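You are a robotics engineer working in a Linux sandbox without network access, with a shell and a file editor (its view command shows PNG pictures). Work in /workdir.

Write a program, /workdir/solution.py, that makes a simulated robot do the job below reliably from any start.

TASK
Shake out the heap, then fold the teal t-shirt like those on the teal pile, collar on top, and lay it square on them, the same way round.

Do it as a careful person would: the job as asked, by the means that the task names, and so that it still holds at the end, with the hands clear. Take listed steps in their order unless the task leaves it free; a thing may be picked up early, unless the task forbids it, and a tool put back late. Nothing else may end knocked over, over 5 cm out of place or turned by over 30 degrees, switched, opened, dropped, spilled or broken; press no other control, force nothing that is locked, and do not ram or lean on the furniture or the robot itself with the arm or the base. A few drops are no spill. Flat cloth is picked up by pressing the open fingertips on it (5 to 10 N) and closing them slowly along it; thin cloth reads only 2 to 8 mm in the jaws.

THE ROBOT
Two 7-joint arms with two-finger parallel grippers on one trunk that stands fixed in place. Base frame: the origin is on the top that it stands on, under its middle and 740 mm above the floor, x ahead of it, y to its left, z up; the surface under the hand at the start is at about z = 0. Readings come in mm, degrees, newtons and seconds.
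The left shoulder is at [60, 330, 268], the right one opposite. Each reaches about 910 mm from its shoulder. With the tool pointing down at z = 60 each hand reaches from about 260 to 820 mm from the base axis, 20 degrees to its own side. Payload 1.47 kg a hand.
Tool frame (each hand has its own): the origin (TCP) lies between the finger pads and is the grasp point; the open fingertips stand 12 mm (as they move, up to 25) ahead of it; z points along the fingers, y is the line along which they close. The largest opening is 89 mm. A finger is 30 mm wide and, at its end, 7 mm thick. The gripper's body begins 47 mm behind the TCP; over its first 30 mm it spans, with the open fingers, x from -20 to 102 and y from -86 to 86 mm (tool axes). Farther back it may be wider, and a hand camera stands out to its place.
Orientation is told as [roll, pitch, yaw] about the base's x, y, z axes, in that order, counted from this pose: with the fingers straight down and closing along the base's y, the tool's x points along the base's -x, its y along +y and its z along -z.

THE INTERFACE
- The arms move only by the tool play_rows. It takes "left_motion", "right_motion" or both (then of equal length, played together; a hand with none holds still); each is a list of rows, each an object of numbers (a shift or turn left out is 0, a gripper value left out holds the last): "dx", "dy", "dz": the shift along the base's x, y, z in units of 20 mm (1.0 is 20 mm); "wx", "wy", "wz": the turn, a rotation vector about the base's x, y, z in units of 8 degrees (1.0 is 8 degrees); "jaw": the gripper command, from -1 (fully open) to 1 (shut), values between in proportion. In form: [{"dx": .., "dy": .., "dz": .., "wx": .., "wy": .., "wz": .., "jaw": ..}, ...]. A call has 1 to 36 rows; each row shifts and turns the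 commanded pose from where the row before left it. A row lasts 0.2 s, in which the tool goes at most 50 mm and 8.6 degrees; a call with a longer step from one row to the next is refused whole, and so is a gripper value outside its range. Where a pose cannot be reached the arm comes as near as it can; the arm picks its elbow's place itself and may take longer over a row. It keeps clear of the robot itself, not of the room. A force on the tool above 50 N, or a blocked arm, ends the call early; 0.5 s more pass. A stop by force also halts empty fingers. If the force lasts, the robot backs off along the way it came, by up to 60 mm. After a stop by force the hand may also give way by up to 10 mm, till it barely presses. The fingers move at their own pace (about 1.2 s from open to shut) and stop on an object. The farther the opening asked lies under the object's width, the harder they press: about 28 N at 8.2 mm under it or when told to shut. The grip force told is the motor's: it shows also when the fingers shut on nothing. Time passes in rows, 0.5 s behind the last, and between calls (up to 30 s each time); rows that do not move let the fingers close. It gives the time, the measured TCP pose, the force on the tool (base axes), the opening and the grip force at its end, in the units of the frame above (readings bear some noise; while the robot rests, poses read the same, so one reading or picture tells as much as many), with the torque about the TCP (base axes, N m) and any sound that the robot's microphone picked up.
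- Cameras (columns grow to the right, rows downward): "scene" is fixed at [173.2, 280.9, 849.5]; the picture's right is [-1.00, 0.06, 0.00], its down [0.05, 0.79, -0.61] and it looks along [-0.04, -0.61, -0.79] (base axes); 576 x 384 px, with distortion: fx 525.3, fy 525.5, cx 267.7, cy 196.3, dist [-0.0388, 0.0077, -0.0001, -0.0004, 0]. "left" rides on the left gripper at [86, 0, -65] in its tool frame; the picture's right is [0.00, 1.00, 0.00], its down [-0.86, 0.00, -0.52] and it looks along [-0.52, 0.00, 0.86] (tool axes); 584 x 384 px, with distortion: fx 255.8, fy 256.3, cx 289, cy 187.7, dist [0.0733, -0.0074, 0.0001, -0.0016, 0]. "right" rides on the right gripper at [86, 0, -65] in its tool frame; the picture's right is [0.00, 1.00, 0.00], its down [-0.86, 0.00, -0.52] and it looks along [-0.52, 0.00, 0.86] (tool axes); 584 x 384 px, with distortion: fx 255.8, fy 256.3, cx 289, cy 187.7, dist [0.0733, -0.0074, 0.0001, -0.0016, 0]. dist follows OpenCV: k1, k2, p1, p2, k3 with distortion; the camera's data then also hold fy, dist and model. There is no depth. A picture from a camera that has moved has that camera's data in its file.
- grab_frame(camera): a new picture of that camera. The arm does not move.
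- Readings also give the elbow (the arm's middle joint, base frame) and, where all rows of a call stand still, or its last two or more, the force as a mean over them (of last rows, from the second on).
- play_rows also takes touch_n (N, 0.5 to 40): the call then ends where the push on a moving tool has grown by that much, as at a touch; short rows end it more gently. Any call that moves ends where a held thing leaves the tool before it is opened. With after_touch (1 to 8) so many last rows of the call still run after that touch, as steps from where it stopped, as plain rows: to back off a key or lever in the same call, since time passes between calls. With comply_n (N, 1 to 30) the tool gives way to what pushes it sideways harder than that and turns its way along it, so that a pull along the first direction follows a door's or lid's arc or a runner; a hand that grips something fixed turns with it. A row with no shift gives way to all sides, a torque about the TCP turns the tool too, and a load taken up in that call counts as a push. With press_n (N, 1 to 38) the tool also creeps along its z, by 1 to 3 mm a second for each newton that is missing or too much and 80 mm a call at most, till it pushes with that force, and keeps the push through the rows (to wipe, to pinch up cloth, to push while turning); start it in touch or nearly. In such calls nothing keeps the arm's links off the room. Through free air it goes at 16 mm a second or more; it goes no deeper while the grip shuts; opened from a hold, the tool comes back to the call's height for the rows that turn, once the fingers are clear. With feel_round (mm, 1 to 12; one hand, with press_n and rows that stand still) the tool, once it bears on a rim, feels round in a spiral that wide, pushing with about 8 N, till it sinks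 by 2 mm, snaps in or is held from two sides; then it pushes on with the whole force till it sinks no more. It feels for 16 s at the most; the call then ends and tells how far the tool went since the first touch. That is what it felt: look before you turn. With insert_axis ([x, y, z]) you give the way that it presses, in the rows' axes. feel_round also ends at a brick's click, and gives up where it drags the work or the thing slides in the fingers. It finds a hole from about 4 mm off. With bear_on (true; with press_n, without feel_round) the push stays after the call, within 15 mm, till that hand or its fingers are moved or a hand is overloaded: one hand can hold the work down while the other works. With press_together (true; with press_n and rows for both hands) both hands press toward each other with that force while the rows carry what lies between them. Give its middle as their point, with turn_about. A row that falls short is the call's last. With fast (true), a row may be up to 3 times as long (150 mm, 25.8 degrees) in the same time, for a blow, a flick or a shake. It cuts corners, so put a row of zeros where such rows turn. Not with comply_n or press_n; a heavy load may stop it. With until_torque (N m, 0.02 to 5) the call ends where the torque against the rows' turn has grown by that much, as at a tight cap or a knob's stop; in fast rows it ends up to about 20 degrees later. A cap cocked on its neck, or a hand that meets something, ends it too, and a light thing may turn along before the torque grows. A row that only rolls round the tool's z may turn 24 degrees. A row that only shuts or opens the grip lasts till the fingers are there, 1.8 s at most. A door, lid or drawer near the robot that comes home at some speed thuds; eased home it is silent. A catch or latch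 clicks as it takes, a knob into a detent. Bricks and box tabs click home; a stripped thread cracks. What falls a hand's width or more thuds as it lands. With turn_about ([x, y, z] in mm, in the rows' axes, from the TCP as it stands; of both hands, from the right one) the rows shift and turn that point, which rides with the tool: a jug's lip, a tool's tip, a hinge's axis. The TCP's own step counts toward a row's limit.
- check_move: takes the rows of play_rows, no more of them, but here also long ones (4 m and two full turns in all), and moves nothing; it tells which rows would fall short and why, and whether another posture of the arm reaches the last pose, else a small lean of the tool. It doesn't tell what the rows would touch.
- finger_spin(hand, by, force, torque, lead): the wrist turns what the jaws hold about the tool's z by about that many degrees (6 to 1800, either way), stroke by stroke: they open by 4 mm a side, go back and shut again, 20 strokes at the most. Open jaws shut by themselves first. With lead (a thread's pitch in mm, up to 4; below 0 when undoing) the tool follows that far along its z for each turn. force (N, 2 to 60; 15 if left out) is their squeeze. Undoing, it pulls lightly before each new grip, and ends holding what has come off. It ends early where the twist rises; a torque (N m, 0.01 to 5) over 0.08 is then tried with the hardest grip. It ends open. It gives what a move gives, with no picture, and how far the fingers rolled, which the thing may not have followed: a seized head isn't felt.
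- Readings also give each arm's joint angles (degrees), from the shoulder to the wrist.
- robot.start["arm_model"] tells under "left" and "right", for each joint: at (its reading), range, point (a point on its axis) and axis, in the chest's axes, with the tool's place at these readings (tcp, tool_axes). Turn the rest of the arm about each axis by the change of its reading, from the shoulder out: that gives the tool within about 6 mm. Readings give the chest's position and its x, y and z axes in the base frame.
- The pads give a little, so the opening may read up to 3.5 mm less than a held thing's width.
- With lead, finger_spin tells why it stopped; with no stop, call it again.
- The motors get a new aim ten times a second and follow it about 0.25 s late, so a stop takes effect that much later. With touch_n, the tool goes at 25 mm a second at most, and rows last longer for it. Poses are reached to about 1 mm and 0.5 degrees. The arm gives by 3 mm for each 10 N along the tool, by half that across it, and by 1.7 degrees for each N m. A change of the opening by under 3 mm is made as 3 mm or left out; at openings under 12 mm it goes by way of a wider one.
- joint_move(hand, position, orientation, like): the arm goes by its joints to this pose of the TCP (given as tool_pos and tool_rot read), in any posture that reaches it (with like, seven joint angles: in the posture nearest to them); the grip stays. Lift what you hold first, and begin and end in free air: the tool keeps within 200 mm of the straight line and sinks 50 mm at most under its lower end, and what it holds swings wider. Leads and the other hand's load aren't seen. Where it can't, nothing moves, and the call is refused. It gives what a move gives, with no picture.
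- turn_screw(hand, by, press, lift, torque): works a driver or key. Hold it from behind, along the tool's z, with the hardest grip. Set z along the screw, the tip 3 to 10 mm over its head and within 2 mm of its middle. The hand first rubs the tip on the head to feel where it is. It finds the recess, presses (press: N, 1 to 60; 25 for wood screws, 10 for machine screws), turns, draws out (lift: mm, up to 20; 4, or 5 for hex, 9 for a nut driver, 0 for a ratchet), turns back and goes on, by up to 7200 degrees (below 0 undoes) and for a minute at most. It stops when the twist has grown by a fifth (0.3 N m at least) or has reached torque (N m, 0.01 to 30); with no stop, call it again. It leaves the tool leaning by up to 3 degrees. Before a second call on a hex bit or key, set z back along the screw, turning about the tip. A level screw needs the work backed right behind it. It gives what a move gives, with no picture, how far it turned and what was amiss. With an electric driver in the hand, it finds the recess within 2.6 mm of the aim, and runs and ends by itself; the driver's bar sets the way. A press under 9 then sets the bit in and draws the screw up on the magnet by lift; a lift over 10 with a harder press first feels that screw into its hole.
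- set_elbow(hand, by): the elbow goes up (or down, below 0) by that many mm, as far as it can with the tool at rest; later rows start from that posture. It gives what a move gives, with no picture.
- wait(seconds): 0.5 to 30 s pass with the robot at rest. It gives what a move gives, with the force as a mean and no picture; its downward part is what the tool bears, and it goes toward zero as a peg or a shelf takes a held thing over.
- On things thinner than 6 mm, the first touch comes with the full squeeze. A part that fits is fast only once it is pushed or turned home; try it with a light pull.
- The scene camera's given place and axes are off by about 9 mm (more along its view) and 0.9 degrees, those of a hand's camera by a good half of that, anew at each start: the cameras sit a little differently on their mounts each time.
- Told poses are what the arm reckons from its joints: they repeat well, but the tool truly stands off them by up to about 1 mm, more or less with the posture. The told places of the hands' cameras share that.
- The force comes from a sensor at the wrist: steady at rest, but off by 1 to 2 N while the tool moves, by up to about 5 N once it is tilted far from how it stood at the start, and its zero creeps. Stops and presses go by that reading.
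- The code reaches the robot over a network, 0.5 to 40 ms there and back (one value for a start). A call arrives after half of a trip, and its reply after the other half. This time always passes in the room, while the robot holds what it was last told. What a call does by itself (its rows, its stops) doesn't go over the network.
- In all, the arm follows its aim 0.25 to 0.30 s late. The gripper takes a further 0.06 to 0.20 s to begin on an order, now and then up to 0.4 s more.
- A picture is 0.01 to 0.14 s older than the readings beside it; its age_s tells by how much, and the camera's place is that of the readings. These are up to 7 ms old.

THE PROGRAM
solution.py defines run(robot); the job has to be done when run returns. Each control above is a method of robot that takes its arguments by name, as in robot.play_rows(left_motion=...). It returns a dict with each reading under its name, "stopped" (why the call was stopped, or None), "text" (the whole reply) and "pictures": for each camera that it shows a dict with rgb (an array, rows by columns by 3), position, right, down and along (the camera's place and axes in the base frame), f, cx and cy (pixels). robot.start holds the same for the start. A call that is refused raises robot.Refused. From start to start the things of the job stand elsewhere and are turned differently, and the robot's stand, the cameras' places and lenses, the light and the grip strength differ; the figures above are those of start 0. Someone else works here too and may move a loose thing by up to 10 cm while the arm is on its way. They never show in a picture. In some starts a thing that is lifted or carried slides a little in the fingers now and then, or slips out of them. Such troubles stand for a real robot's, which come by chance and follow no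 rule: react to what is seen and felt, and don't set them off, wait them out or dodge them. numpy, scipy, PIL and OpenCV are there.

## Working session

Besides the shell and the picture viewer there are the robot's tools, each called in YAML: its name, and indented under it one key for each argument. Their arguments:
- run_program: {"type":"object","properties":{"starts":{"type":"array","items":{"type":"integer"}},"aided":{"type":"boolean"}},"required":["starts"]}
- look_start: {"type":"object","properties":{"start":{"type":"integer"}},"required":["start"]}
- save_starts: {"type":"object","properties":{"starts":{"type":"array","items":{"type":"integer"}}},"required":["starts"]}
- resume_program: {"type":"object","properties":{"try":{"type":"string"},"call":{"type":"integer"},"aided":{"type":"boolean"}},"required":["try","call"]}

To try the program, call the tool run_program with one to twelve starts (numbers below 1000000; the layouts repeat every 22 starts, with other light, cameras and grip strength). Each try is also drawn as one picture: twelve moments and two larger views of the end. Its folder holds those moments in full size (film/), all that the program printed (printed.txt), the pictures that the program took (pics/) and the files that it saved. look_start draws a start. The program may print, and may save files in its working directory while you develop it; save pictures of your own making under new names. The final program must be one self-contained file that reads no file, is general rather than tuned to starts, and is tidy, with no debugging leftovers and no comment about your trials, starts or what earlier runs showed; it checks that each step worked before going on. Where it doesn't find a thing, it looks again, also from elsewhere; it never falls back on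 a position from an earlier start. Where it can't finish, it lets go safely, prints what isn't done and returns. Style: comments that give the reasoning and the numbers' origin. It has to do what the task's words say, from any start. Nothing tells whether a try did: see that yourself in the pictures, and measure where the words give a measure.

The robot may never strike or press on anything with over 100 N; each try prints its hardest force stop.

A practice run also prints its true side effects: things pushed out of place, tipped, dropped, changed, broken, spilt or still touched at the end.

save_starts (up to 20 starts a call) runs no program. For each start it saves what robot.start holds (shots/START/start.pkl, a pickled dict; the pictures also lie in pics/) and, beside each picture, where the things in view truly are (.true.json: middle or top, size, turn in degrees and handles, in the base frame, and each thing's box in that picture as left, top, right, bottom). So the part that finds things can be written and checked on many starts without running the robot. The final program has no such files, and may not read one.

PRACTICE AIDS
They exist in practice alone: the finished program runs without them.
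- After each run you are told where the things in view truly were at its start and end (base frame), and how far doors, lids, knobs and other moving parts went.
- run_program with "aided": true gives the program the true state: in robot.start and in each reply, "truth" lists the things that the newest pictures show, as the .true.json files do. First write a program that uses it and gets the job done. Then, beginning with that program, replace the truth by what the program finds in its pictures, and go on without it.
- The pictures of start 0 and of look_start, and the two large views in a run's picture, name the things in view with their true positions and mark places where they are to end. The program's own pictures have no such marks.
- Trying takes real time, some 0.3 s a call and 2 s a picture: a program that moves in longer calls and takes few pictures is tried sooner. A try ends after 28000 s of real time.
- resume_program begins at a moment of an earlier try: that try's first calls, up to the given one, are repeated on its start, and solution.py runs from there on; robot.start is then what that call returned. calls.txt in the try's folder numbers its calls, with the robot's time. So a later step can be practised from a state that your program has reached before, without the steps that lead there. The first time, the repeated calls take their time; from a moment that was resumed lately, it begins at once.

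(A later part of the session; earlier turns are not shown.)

run_program:
  starts: [0,5,8,12,13,15,16,17,18,19,20,21]
  aided: true

```text
start 0: the program ran to its end; ended at 459 s after 228 calls; force stops 0; side effects: none; picture: runs/025_start0/film.png
truly, at the start (base frame, mm): teal t-shirt middle [170.0, -102.0, 35.0], its own corners (two of the hem, then the upper outer ends) [[195.0, -163.0, 1.0], [147.0, -112.0, 1.0], [180.0, 5.0, 1.0], [209.0, -78.0, 1.0]], the middle of its top edge [191.0, -87.0, 77.0], 17% lying open; towel middle [387.0, 22.0, 27.0], its own corners [[327.0, 22.0, 1.0], [389.0, -48.0, 19.0], [324.0, 0.0, 50.0], [393.0, 145.0, 1.0]], 22% lying open; winder leaflet middle [585.0, -193.0, 133.0], turned -90.0 degrees; box leaflet middle [585.0, 257.0, 133.0], turned -90.0 degrees; folded teal t-shirt middle [84.0, -526.0, 31.0], turned -84.0 degrees; folded teal t-shirt middle [96.0, -517.0, 10.0], turned -86.0 degrees
truly, at the end (base frame, mm): teal t-shirt middle [221.0, 6.0, 9.0], its own corners (two of the hem, then the upper outer ends) [[245.0, 277.0, 2.0], [142.0, 173.0, 10.0], [55.0, -174.0, 33.0], [403.0, -3.0, 1.0]], the middle of its top edge [287.0, -138.0, 2.0], 65% lying open; winder leaflet middle [585.0, -193.0, 133.0], turned -90.0 degrees; towel middle [396.0, 37.0, 21.0], its own corners [[336.0, 123.0, 14.0], [382.0, -45.0, 23.0], [358.0, -1.0, 35.0], [429.0, 120.0, 1.0]], 24% lying open; folded teal t-shirt middle [84.0, -526.0, 31.0], turned -84.0 degrees; folded teal t-shirt middle [96.0, -517.0, 10.0], turned -86.0 degrees
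Not done: the shirt didn't come to lie folded on the pile

start 5: the program ran to its end; ended at 369 s after 189 calls; force stops 0; side effects: none; picture: runs/025_start5/film.png
truly, at the start (base frame, mm): teal t-shirt middle [192.0, -15.0, 35.0], its own corners (two of the hem, then the upper outer ends) [[167.0, 45.0, 1.0], [215.0, -6.0, 1.0], [182.0, -123.0, 1.0], [153.0, -39.0, 1.0]], the middle of its top edge [171.0, -31.0, 77.0], 17% lying open; towel middle [437.0, 72.0, 27.0], its own corners [[377.0, 72.0, 1.0], [439.0, 2.0, 19.0], [374.0, 50.0, 50.0], [443.0, 195.0, 1.0]], 22% lying open; winder leaflet middle [635.0, -143.0, 133.0], turned -90.0 degrees; folded teal t-shirt middle [280.0, -420.0, 31.0], turned -66.0 degrees; folded teal t-shirt middle [288.0, -411.0, 10.0], turned -68.0 degrees; box leaflet middle [635.0, 307.0, 133.0], turned -90.0 degrees
truly, at the end (base frame, mm): teal t-shirt middle [270.0, -438.0, 51.0], its own corners (two of the hem, then the upper outer ends) [[305.0, -272.0, 16.0], [357.0, -413.0, 43.0], [352.0, -419.0, 57.0], [263.0, -363.0, 45.0]], the middle of its top edge [384.0, -408.0, 46.0], 28% lying open; folded teal t-shirt middle [298.0, -465.0, 31.0], turned -52.0 degrees; folded teal t-shirt middle [296.0, -443.0, 10.0], turned -60.0 degrees; winder leaflet middle [635.0, -143.0, 133.0], turned -90.0 degrees

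start 8: the program ran to its end; ended at 423 s after 214 calls; force stops 0; side effects: none; picture: runs/025_start8/film.png
truly, at the start (base frame, mm): teal t-shirt middle [152.0, -91.0, 36.0], its own corners (two of the hem, then the upper outer ends) [[227.0, -95.0, 2.0], [140.0, -112.0, 20.0], [136.0, 10.0, 1.0], [206.0, -168.0, 1.0]], the middle of its top edge [59.0, -43.0, 3.0], 17% lying open; towel middle [387.0, 21.0, 27.0], its own corners [[327.0, 22.0, 1.0], [389.0, -48.0, 19.0], [324.0, 0.0, 50.0], [393.0, 145.0, 1.0]], 22% lying open; winder leaflet middle [585.0, -193.0, 133.0], turned -90.0 degrees; box leaflet middle [585.0, 257.0, 133.0], turned -90.0 degrees; folded teal t-shirt middle [149.0, -527.0, 31.0], turned -87.0 degrees; folded teal t-shirt middle [159.0, -521.0, 10.0], turned -90.0 degrees
truly, at the end (base frame, mm): teal t-shirt middle [150.0, -540.0, 53.0], its own corners (two of the hem, then the upper outer ends) [[286.0, -492.0, 9.0], [243.0, -612.0, 45.0], [188.0, -511.0, 68.0], [185.0, -540.0, 46.0]], the middle of its top edge [256.0, -552.0, 37.0], 26% lying open; winder leaflet middle [585.0, -193.0, 133.0], turned -90.0 degrees; folded teal t-shirt middle [122.0, -529.0, 31.0], turned -91.0 degrees; folded teal t-shirt middle [133.0, -527.0, 10.0], turned -93.0 degrees; towel middle [418.0, 43.0, 17.0], its own corners [[326.0, 125.0, 14.0], [379.0, -50.0, 16.0], [382.0, 5.0, 50.0], [385.0, 145.0, 1.0]], 29% lying open

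start 12: the program ran to its end; ended at 438 s after 211 calls; force stops 0; side effects: none; picture: runs/025_start12/film.png
truly, at the start (base frame, mm): teal t-shirt middle [210.0, -227.0, 36.0], its own corners (two of the hem, then the upper outer ends) [[137.0, -223.0, 3.0], [222.0, -206.0, 20.0], [226.0, -328.0, 1.0], [156.0, -150.0, 1.0]], the middle of its top edge [303.0, -275.0, 3.0], 17% lying open; towel middle [437.0, -128.0, 27.0], its own corners [[377.0, -128.0, 1.0], [439.0, -198.0, 19.0], [374.0, -150.0, 50.0], [443.0, -5.0, 1.0]], 22% lying open; folded teal t-shirt middle [214.0, -569.0, 31.0], turned -81.0 degrees; folded teal t-shirt middle [225.0, -558.0, 10.0], turned -84.0 degrees; box leaflet middle [635.0, 107.0, 133.0], turned -90.0 degrees; winder leaflet middle [635.0, -343.0, 133.0], turned -90.0 degrees
truly, at the end (base frame, mm): teal t-shirt middle [207.0, -565.0, 55.0], its own corners (two of the hem, then the upper outer ends) [[321.0, -464.0, 53.0], [303.0, -586.0, 43.0], [255.0, -541.0, 67.0], [248.0, -562.0, 60.0]], the middle of its top edge [305.0, -553.0, 50.0], 27% lying open; towel middle [451.0, -122.0, 17.0], its own corners [[340.0, -64.0, 1.0], [386.0, -184.0, 1.0], [437.0, -172.0, 19.0], [513.0, -12.0, 1.0]], 26% lying open; winder leaflet middle [635.0, -343.0, 133.0], turned -90.0 degrees; folded teal t-shirt middle [214.0, -578.0, 31.0], turned -79.0 degrees; folded teal t-shirt middle [225.0, -565.0, 10.0], turned -82.0 degrees

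start 13: the program ran to its end; ended at 449 s after 231 calls; force stops 0; side effects: none; picture: runs/025_start13/film.png
truly, at the start (base frame, mm): teal t-shirt middle [120.0, -152.0, 35.0], its own corners (two of the hem, then the upper outer ends) [[145.0, -213.0, 1.0], [97.0, -162.0, 1.0], [130.0, -45.0, 1.0], [159.0, -128.0, 1.0]], the middle of its top edge [141.0, -137.0, 77.0], 17% lying open; folded teal t-shirt middle [101.0, -546.0, 31.0], turned -58.0 degrees; folded teal t-shirt middle [106.0, -538.0, 10.0], turned -60.0 degrees; towel middle [337.0, -28.0, 27.0], its own corners [[277.0, -28.0, 1.0], [339.0, -98.0, 19.0], [274.0, -50.0, 50.0], [343.0, 95.0, 1.0]], 22% lying open; winder leaflet middle [535.0, -243.0, 133.0], turned -90.0 degrees; box leaflet middle [535.0, 207.0, 133.0], turned -90.0 degrees
truly, at the end (base frame, mm): teal t-shirt middle [215.0, 4.0, 7.0], its own corners (two of the hem, then the upper outer ends) [[321.0, 42.0, 2.0], [74.0, 204.0, 17.0], [439.0, 126.0, 4.0], [96.0, -240.0, 6.0]], the middle of its top edge [333.0, -140.0, 2.0], 62% lying open; winder leaflet middle [535.0, -243.0, 133.0], turned -90.0 degrees; towel middle [337.0, -19.0, 23.0], its own corners [[283.0, 60.0, 14.0], [285.0, -85.0, 5.0], [303.0, -52.0, 48.0], [349.0, 95.0, 5.0]], 22% lying open; folded teal t-shirt middle [101.0, -546.0, 31.0], turned -58.0 degrees; folded teal t-shirt middle [106.0, -538.0, 10.0], turned -60.0 degrees
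Not done: the shirt didn't come to lie folded on the pile

start 15: the program ran to its end; ended at 457 s after 230 calls; force stops 0; side effects: none; picture: runs/025_start15/film.png
truly, at the start (base frame, mm): teal t-shirt middle [220.0, -152.0, 35.0], its own corners (two of the hem, then the upper outer ends) [[245.0, -213.0, 1.0], [197.0, -162.0, 1.0], [230.0, -45.0, 1.0], [259.0, -128.0, 1.0]], the middle of its top edge [241.0, -137.0, 77.0], 17% lying open; towel middle [437.0, -28.0, 27.0], its own corners [[377.0, -28.0, 1.0], [439.0, -98.0, 19.0], [374.0, -50.0, 50.0], [443.0, 95.0, 1.0]], 22% lying open; folded teal t-shirt middle [235.0, -498.0, 31.0], turned -93.0 degrees; folded teal t-shirt middle [244.0, -498.0, 10.0], turned -96.0 degrees; winder leaflet middle [635.0, -243.0, 133.0], turned -90.0 degrees; box leaflet middle [635.0, 207.0, 133.0], turned -90.0 degrees
truly, at the end (base frame, mm): teal t-shirt middle [222.0, -575.0, 54.0], its own corners (two of the hem, then the upper outer ends) [[350.0, -471.0, 40.0], [304.0, -642.0, 46.0], [274.0, -560.0, 47.0], [287.0, -534.0, 48.0]], the middle of its top edge [337.0, -596.0, 43.0], 29% lying open; winder leaflet middle [635.0, -243.0, 133.0], turned -90.0 degrees; towel middle [439.0, -8.0, 18.0], its own corners [[357.0, 65.0, 1.0], [401.0, -86.0, 13.0], [408.0, -48.0, 24.0], [475.0, 105.0, 1.0]], 27% lying open; folded teal t-shirt middle [239.0, -567.0, 10.0], turned -93.0 degrees; folded teal t-shirt middle [229.0, -587.0, 31.0], turned -90.0 degrees

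start 16: the program ran to its end; ended at 437 s after 233 calls; force stops 0; side effects: none; picture: runs/025_start16/film.png
truly, at the start (base frame, mm): teal t-shirt middle [102.0, -141.0, 36.0], its own corners (two of the hem, then the upper outer ends) [[177.0, -145.0, 2.0], [90.0, -162.0, 20.0], [86.0, -40.0, 1.0], [156.0, -218.0, 1.0]], the middle of its top edge [9.0, -93.0, 3.0], 17% lying open; towel middle [337.0, -28.0, 27.0], its own corners [[277.0, -28.0, 1.0], [339.0, -98.0, 19.0], [274.0, -50.0, 50.0], [343.0, 95.0, 1.0]], 22% lying open; winder leaflet middle [535.0, -243.0, 133.0], turned -90.0 degrees; box leaflet middle [535.0, 207.0, 133.0], turned -90.0 degrees; folded teal t-shirt middle [131.0, -534.0, 31.0], turned -85.0 degrees; folded teal t-shirt middle [144.0, -526.0, 10.0], turned -87.0 degrees
truly, at the end (base frame, mm): teal t-shirt middle [194.0, -39.0, 8.0], its own corners (two of the hem, then the upper outer ends) [[101.0, 192.0, 38.0], [262.0, 94.0, 15.0], [387.0, -169.0, 1.0], [177.0, -122.0, 6.0]], the middle of its top edge [160.0, -244.0, 4.0], 62% lying open; winder leaflet middle [535.0, -243.0, 133.0], turned -90.0 degrees; towel middle [340.0, -17.0, 22.0], its own corners [[293.0, 61.0, 11.0], [304.0, -95.0, 7.0], [304.0, -63.0, 42.0], [364.0, 74.0, 1.0]], 23% lying open; folded teal t-shirt middle [131.0, -534.0, 31.0], turned -85.0 degrees; folded teal t-shirt middle [144.0, -526.0, 10.0], turned -87.0 degrees
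Not done: the shirt didn't come to lie folded on the pile

start 17: the program ran to its end; ended at 457 s after 225 calls; force stops 0; side effects: none; picture: runs/025_start17/film.png
truly, at the start (base frame, mm): teal t-shirt middle [210.0, -227.0, 36.0], its own corners (two of the hem, then the upper outer ends) [[137.0, -223.0, 3.0], [222.0, -206.0, 20.0], [226.0, -328.0, 1.0], [156.0, -150.0, 1.0]], the middle of its top edge [303.0, -275.0, 3.0], 17% lying open; box leaflet middle [635.0, 107.0, 133.0], turned -90.0 degrees; towel middle [437.0, -129.0, 27.0], its own corners [[377.0, -128.0, 1.0], [439.0, -198.0, 19.0], [374.0, -150.0, 50.0], [443.0, -5.0, 1.0]], 22% lying open; folded teal t-shirt middle [179.0, -574.0, 31.0], turned -115.0 degrees; folded teal t-shirt middle [189.0, -569.0, 10.0], turned -118.0 degrees; winder leaflet middle [635.0, -343.0, 133.0], turned -90.0 degrees
truly, at the end (base frame, mm): teal t-shirt middle [252.0, -21.0, 7.0], its own corners (two of the hem, then the upper outer ends) [[358.0, 242.0, 2.0], [203.0, 210.0, 8.0], [233.0, -175.0, 11.0], [476.0, -131.0, 1.0]], the middle of its top edge [221.0, -238.0, 2.0], 73% lying open; towel middle [454.0, -112.0, 22.0], its own corners [[409.0, -23.0, 8.0], [424.0, -172.0, 12.0], [421.0, -144.0, 15.0], [478.0, 0.0, 1.0]], 23% lying open; winder leaflet middle [635.0, -343.0, 133.0], turned -90.0 degrees; folded teal t-shirt middle [179.0, -574.0, 31.0], turned -115.0 degrees; folded teal t-shirt middle [189.0, -569.0, 10.0], turned -118.0 degrees
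Not done: the shirt didn't come to lie folded on the pile

start 18: the program ran to its end; ended at 447 s after 226 calls; force stops 0; side effects: none; picture: runs/025_start18/film.png
truly, at the start (base frame, mm): teal t-shirt middle [220.0, -152.0, 35.0], its own corners (two of the hem, then the upper outer ends) [[244.0, -213.0, 1.0], [197.0, -162.0, 1.0], [230.0, -45.0, 1.0], [259.0, -128.0, 1.0]], the middle of its top edge [241.0, -137.0, 77.0], 17% lying open; folded teal t-shirt middle [238.0, -542.0, 31.0], turned -120.0 degrees; folded teal t-shirt middle [248.0, -539.0, 10.0], turned -123.0 degrees; towel middle [437.0, -29.0, 27.0], its own corners [[377.0, -28.0, 1.0], [439.0, -98.0, 19.0], [374.0, -50.0, 50.0], [443.0, 95.0, 1.0]], 22% lying open; winder leaflet middle [635.0, -243.0, 133.0], turned -90.0 degrees
truly, at the end (base frame, mm): teal t-shirt middle [288.0, 7.0, 6.0], its own corners (two of the hem, then the upper outer ends) [[91.0, 180.0, 9.0], [94.0, -143.0, 17.0], [385.0, -180.0, 1.0], [424.0, 181.0, 15.0]], the middle of its top edge [490.0, 6.0, 2.0], 76% lying open; folded teal t-shirt middle [238.0, -542.0, 31.0], turned -120.0 degrees; winder leaflet middle [635.0, -243.0, 133.0], turned -90.0 degrees; folded teal t-shirt middle [248.0, -539.0, 10.0], turned -123.0 degrees; towel middle [443.0, -9.0, 24.0], its own corners [[384.0, 53.0, 5.0], [428.0, -83.0, 5.0], [417.0, -42.0, 51.0], [393.0, 85.0, 5.0]], 20% lying open
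Not done: the shirt didn't come to lie folded on the pile

start 19: the program ran to its end; ended at 441 s after 223 calls; force stops 0; side effects: none; picture: runs/025_start19/film.png
truly, at the start (base frame, mm): teal t-shirt middle [120.0, -152.0, 35.0], its own corners (two of the hem, then the upper outer ends) [[145.0, -213.0, 1.0], [97.0, -162.0, 1.0], [130.0, -45.0, 1.0], [159.0, -128.0, 1.0]], the middle of its top edge [141.0, -137.0, 77.0], 17% lying open; towel middle [337.0, -28.0, 27.0], its own corners [[277.0, -28.0, 1.0], [339.0, -98.0, 19.0], [274.0, -50.0, 50.0], [343.0, 95.0, 1.0]], 22% lying open; winder leaflet middle [535.0, -243.0, 133.0], turned -90.0 degrees; box leaflet middle [535.0, 207.0, 133.0], turned -90.0 degrees
truly, at the end (base frame, mm): teal t-shirt middle [280.0, -57.0, 12.0], its own corners (two of the hem, then the upper outer ends) [[253.0, 51.0, 3.0], [389.0, 18.0, 3.0], [288.0, 15.0, 14.0], [279.0, -2.0, 6.0]], the middle of its top edge [330.0, 73.0, 4.0], 30% lying open; winder leaflet middle [535.0, -243.0, 133.0], turned -90.0 degrees; towel middle [352.0, -10.0, 33.0], its own corners [[335.0, 86.0, 11.0], [306.0, -75.0, 21.0], [311.0, -41.0, 45.0], [409.0, 90.0, 2.0]], 26% lying open; folded teal t-shirt middle [67.0, -551.0, 31.0], turned -85.0 degrees
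Not done: the shirt didn't come to lie folded on the pile

start 20: the program ran to its end; ended at 429 s after 207 calls; force stops 0; side effects: none; picture: runs/025_start20/film.png
truly, at the start (base frame, mm): teal t-shirt middle [220.0, -52.0, 35.0], its own corners (two of the hem, then the upper outer ends) [[244.0, -113.0, 1.0], [197.0, -62.0, 1.0], [230.0, 55.0, 1.0], [259.0, -28.0, 1.0]], the middle of its top edge [241.0, -37.0, 77.0], 17% lying open; towel middle [437.0, 71.0, 27.0], its own corners [[377.0, 72.0, 1.0], [439.0, 2.0, 19.0], [374.0, 50.0, 50.0], [443.0, 195.0, 1.0]], 22% lying open; folded teal t-shirt middle [294.0, -419.0, 31.0], turned -93.0 degrees; folded teal t-shirt middle [303.0, -419.0, 10.0], turned -95.0 degrees; winder leaflet middle [635.0, -143.0, 133.0], turned -90.0 degrees; box leaflet middle [635.0, 307.0, 133.0], turned -90.0 degrees
truly, at the end (base frame, mm): teal t-shirt middle [296.0, -391.0, 49.0], its own corners (two of the hem, then the upper outer ends) [[406.0, -261.0, 8.0], [381.0, -439.0, 43.0], [363.0, -394.0, 56.0], [341.0, -298.0, 24.0]], the middle of its top edge [398.0, -428.0, 44.0], 29% lying open; folded teal t-shirt middle [294.0, -425.0, 31.0], turned -92.0 degrees; folded teal t-shirt middle [303.0, -422.0, 10.0], turned -95.0 degrees; winder leaflet middle [635.0, -143.0, 133.0], turned -90.0 degrees

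start 21: the program ran to its end; ended at 261 s after 128 calls; force stops 0; side effects: none; picture: runs/025_start21/film.png
truly, at the start (base frame, mm): teal t-shirt middle [202.0, -41.0, 36.0], its own corners (two of the hem, then the upper outer ends) [[277.0, -45.0, 2.0], [190.0, -62.0, 20.0], [186.0, 60.0, 1.0], [256.0, -118.0, 1.0]], the middle of its top edge [109.0, 7.0, 3.0], 17% lying open; towel middle [437.0, 72.0, 27.0], its own corners [[377.0, 72.0, 1.0], [439.0, 2.0, 19.0], [374.0, 50.0, 50.0], [443.0, 195.0, 1.0]], 22% lying open; folded teal t-shirt middle [287.0, -464.0, 31.0], turned -69.0 degrees; folded teal t-shirt middle [295.0, -453.0, 10.0], turned -72.0 degrees; winder leaflet middle [635.0, -143.0, 133.0], turned -90.0 degrees; box leaflet middle [635.0, 307.0, 133.0], turned -90.0 degrees
truly, at the end (base frame, mm): teal t-shirt middle [275.0, -469.0, 55.0], its own corners (two of the hem, then the upper outer ends) [[343.0, -325.0, 21.0], [299.0, -456.0, 43.0], [319.0, -422.0, 60.0], [345.0, -501.0, 65.0]], the middle of its top edge [369.0, -421.0, 44.0], 26% lying open; folded teal t-shirt middle [290.0, -480.0, 31.0], turned -68.0 degrees; folded teal t-shirt middle [298.0, -469.0, 10.0], turned -71.0 degrees; winder leaflet middle [635.0, -143.0, 133.0], turned -90.0 degrees
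```

```bash
cd /workdir; cp -r dev old/dev_025; python dev/story.py 025 0,5,8 -s 2.4 -c 6; cp pics/a.png pics/b.png; python dev/story.py 025 12,13,15 -s 2.4 -c 6; cp pics/a.png pics/c.png; python dev/story.py 025 16,17,18 -s 2.4 -c 6;cp pics/a.png pics/d.png; python dev/story.py 025 19,20,21 -s 2.4 -c 6; for s in 0 5 8 12 13 15 16 17 18 19 20 21; do echo == $s; grep -E "^# (block|hold half|hold tow|on pile|trouble|tows|no plan|refused)|!!" runs/025_start$s/log.txt | cut -c1-170; done
```

```text
== 0
# no plan [('right', array([ 455. , -142.1]), 4, 0), ('left', array([448., 144.]), -2, 24)]
== 5
# block <[311. -13.] 90.2 [456. 176.]> fill 0.99 out 13 gear [75.  10.9] [37 53 92 14 38  9]
# hold half <[330. -50.] 0.0 [232. 205.]>
# block <[330. -46.] 0.2 [231. 207.]> fill 0.97 out 12 gear [-41.3   4.1] [ 7 10 88 26 42 22]
# tows [(32, -105), (33, -105), (36, -105), (38, -105), (42, -105)]
# hold tow -105 [[308.0, -130.0], [273.0, -195.0], [249.0, -290.0], [247.0, -397.0], [292.0, -496.0]] [ 0. -5. -2.  8. 27.]
# on pile <[ 267. -423.] 30.8 [231. 207.]> <[ 291. -454.] 33.8 [216. 196.]> [-2.9 40.1] -2.97 46.09
# hold tow -82.85 [[318.0, -489.0], [322.0, -494.0], [326.0, -499.0], [330.0, -504.0], [334.0, -510.0]] [31. 31. 31. 31. 31.]
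# on pile <[ 296. -451.] 33.9 [231. 207.]> <[ 277. -424.] 40.6 [216. 196.]> [ -2.5 -33.1] -6.71 46.65
# hold tow 92.38 [[247.0, -383.0], [244.0, -379.0], [241.0, -376.0], [239.0, -372.0], [236.0, -368.0]] [34. 34. 34. 34. 34.]
# on pile <[ 271. -426.] 37.7 [231. 207.]> <[ 294. -461.] 33.0 [216. 196.]> [-0.4 41.5] 4.69 50.98
# hold tow -94.15 [[318.0, -495.0], [321.0, -501.0], [325.0, -507.0], [329.0, -513.0], [333.0, -518.0]] [38. 38. 38. 38. 38.]
== 8
# block <[316.  -2.] 87.1 [458. 190.]> fill 0.98 out 14 gear [96.4 -6.9] [ 25  40 101  21  58  72]
# hold half <[330. -50.] 90.0 [232. 205.]>
# block <[329. -66.] 86.9 [229. 208.]> fill 0.98 out 7 gear [-40.4 -11.4] [26 19 53 18 38 93]
# tows [(66, -165), (71, -165), (75, -165), (79, -165), (81, -165)]
# hold tow -165 [[350.0, -161.0], [363.0, -347.0], [322.0, -489.0], [210.0, -560.0], [69.0, -553.0]] [87. 80. 65. 35.  2.]
# on pile <[ 164. -533.] -3.9 [229. 208.]> <[ 146. -533.] -0.9 [222. 196.]> [17.1  0.5] -2.97 22.54
# hold tow -175.45 [[69.0, -534.0], [68.0, -534.0], [67.0, -534.0], [66.0, -534.0], [66.0, -534.0]] [-4. -4. -4. -4. -4.]
# on pile <[ 143. -537.] -5.5 [229. 208.]> <[ 130. -536.] -1.6 [222. 196.]> [12.8  0. ] -3.89 19.88
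== 12
# block <[314.  -3.] 91.6 [458. 182.]> fill 0.99 out 11 gear [97.4 16.2] [27 15 81  9 63 33]
# hold half <[330. -50.] 15.0 [232. 205.]>
# block <[327. -51.] 13.3 [231. 212.]> fill 0.98 out 7 gear [-37.   13.5] [11 47 52 20 23 21]
# tows [(20, -105), (20, -105), (25, -105), (27, -105), (30, -105)]
# hold tow -105 [[324.0, -140.0], [286.0, -323.0], [236.0, -456.0], [200.0, -559.0], [206.0, -647.0]] [13.  5. -2. -3.  8.]
# on pile <[ 214. -578.] 9.8 [231. 212.]> <[ 212. -565.] 14.4 [222. 200.]> [ -1.1 -13.5] -4.53 22.6
== 13
# no plan [('right', array([ 395.8, -165.1]), -6, 24), ('left', array([408., 130.]), -3, 0)]
# block <[208. -45.] -86.8 [416. 298.]> fill 0.79 out 39 gear [ 49.3 -44.1] [235 711 276 212 156 241]
== 15
# block <[310.   4.] 89.4 [466. 189.]> fill 0.99 out 10 gear [ 85.7 -12.9] [16 30 72 14 10 99]
# hold half <[330. -50.] -15.0 [232. 205.]>
# block <[327. -44.] -15.8 [230. 227.]> fill 0.96 out 10 gear [-40.1 -20.2] [ 18 144  68  45  37 133]
# tows [(4, -90), (4, -90), (5, -90), (5, -90), (5, -90)]
# hold tow -90 [[302.0, -134.0], [261.0, -269.0], [245.0, -354.0], [240.0, -440.0], [226.0, -580.0]] [-16. -16. -13.  -9.  -7.]
# on pile <[ 234. -505.] -7.0 [230. 227.]> <[ 229. -536.] -4.7 [220. 195.]> [ 1.6 31.8] -2.24 36.33
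# hold tow -90.65 [[221.0, -597.0], [221.0, -602.0], [220.0, -606.0], [219.0, -611.0], [219.0, -615.0]] [-7. -7. -7. -7. -7.]
# on pile <[ 231. -545.] -4.3 [230. 227.]> <[ 232. -525.] -0.7 [220. 195.]> [ -1.  -19.4] -3.55 26.55
# hold tow 90.53 [[237.0, -452.0], [237.0, -450.0], [237.0, -449.0], [237.0, -448.0], [237.0, -446.0]] [-4. -4. -4. -4. -4.]
# on pile <[ 232. -518.] -5.7 [230. 227.]> <[ 229. -562.] -3.4 [220. 195.]> [-0.3 44.2] -2.25 48.75
# hold tow -87.35 [[227.0, -611.0], [226.0, -619.0], [226.0, -626.0], [226.0, -634.0], [225.0, -641.0]] [-6. -6. -6. -6. -6.]
== 16
# trouble the left hand holds no cloth
== 17
# block <[300.  54.] -83.5 [437. 370.]> fill 0.83 out 33 gear [ 97.6 -15.9] [ 131 1164  235  168   64  113]
== 18
# no plan [('right', array([ 481.2, -171.8]), -1, 24), ('left', array([496.1, 126.6]), -4, 0)]
== 19
# block <[283.   1.] 91.0 [478. 189.]> fill 0.98 out 7 gear [78.   6.4] [75 31 52 16 25 12]
# hold half <[278. -50.] 75.0 [232. 205.]>
== 20
# block <[311.  -2.] 88.9 [462. 187.]> fill 0.98 out 17 gear [ 91.8 -13.2] [  5  21 118  18  38 101]
# hold half <[330. -50.] 0.0 [232. 205.]>
# block <[322. -51.] -1.5 [223. 228.]> fill 0.97 out 10 gear [-38.9 -19.1] [ 75 156  73  34  32 128]
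# tows [(2, -90), (2, -90), (2, -90), (2, -90), (2, -90)]
# hold tow -90 [[319.0, -145.0], [309.0, -203.0], [301.0, -277.0], [294.0, -374.0], [287.0, -504.0]] [-2. -4. -5. -5. -3.]
# on pile <[ 297. -415.] -4.6 [223. 228.]> <[ 296. -423.] -4.4 [223. 196.]> [0.1 8. ] -0.22 8.38
== 21
# block <[307.  -7.] 88.9 [467. 181.]> fill 0.96 out 13 gear [93.7 27. ] [18 21 92 41 46 82]
# hold half <[330. -50.] 0.0 [232. 205.]>
# block <[326. -44.] -4.9 [227. 226.]> fill 0.94 out 8 gear [-38.   13.6] [ 43 140  61  64  27  21]
# tows [(19, -105), (19, -105), (19, -105), (20, -105), (20, -105)]
# hold tow -105 [[294.0, -135.0], [245.0, -256.0], [243.0, -340.0], [272.0, -422.0], [296.0, -550.0]] [-5. -6.  4. 18. 22.]
# on pile <[ 284. -476.] 26.3 [227. 226.]> <[ 281. -469.] 23.3 [218. 198.]> [-0.4 -7.1] 3.03 13.11
```

View /workdir/pics/b.png

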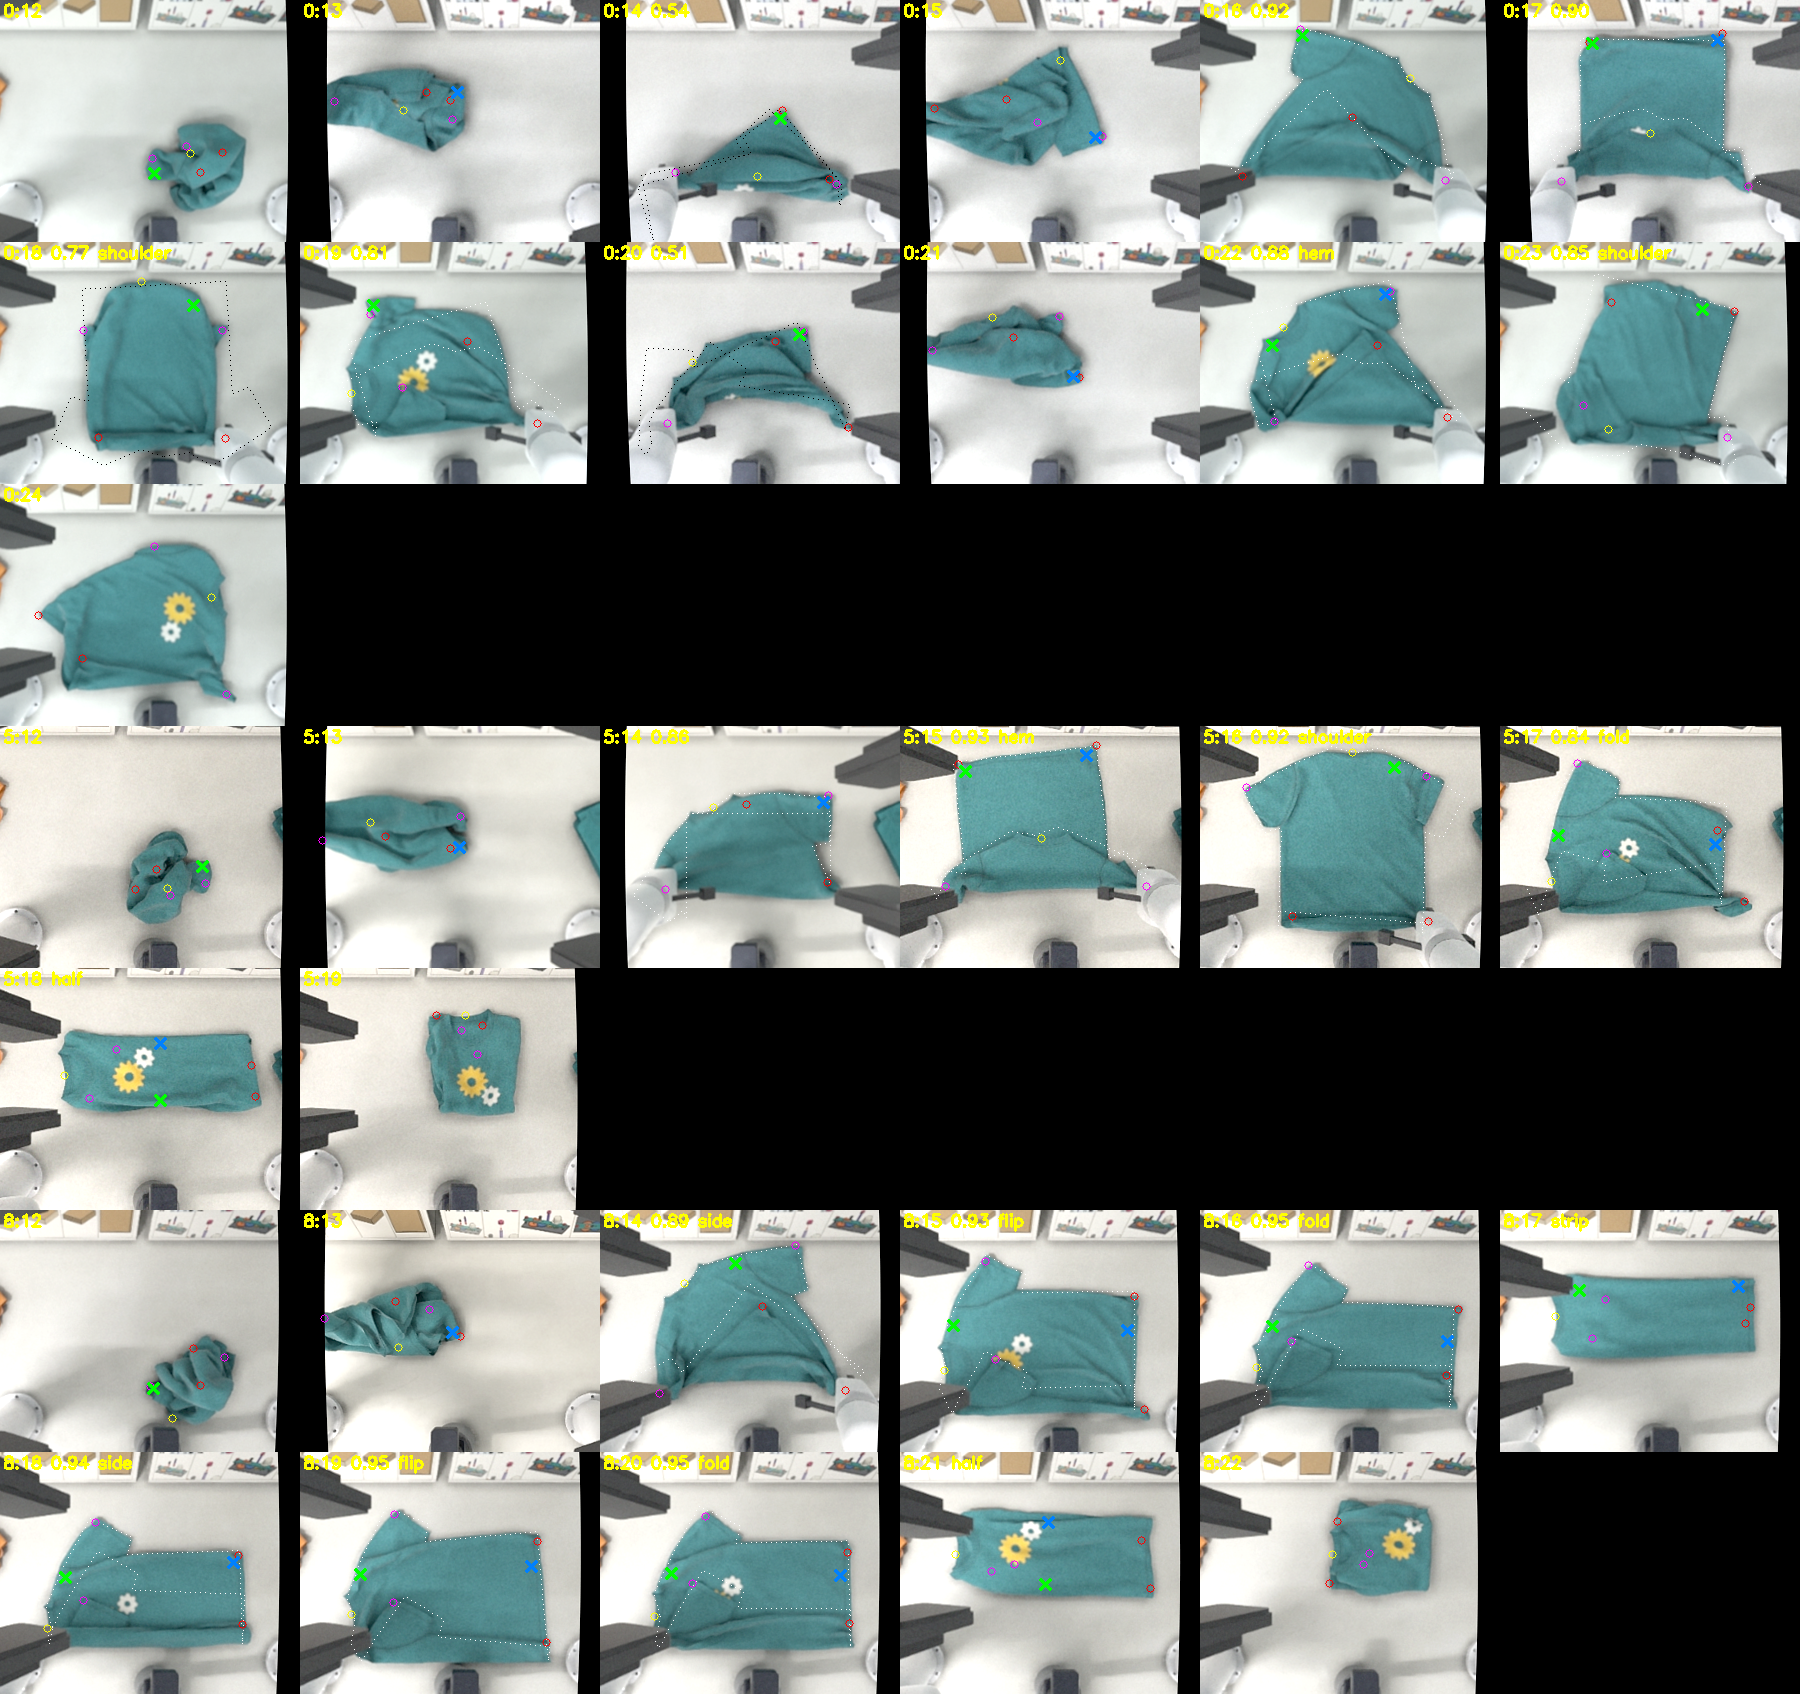

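View /workdir/pics/c.png

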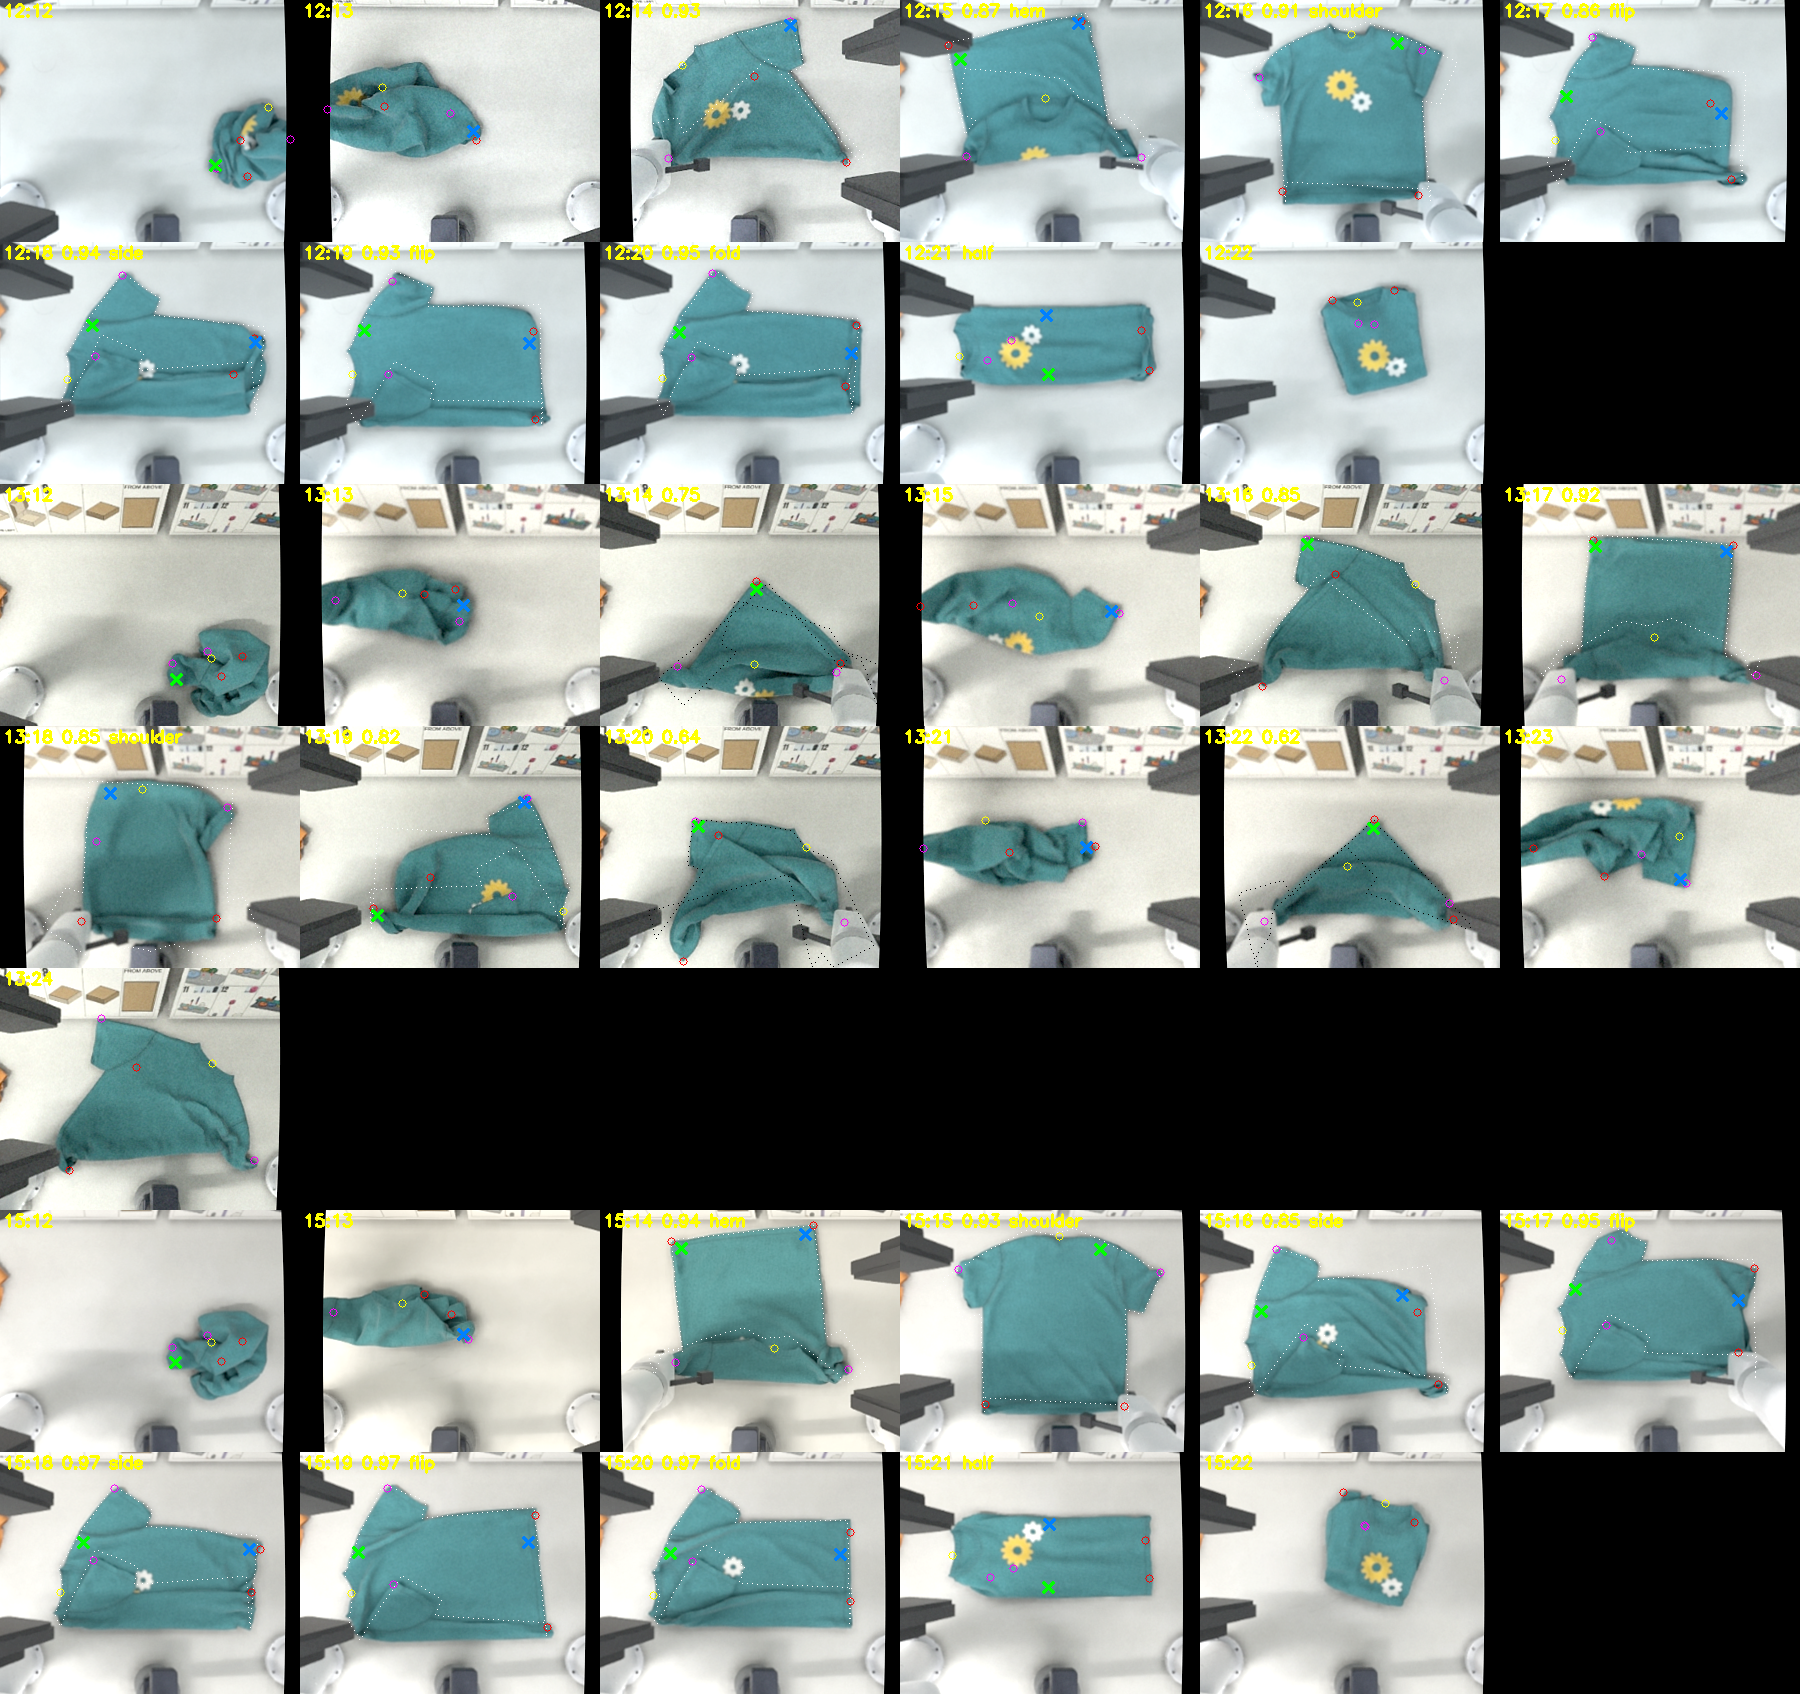

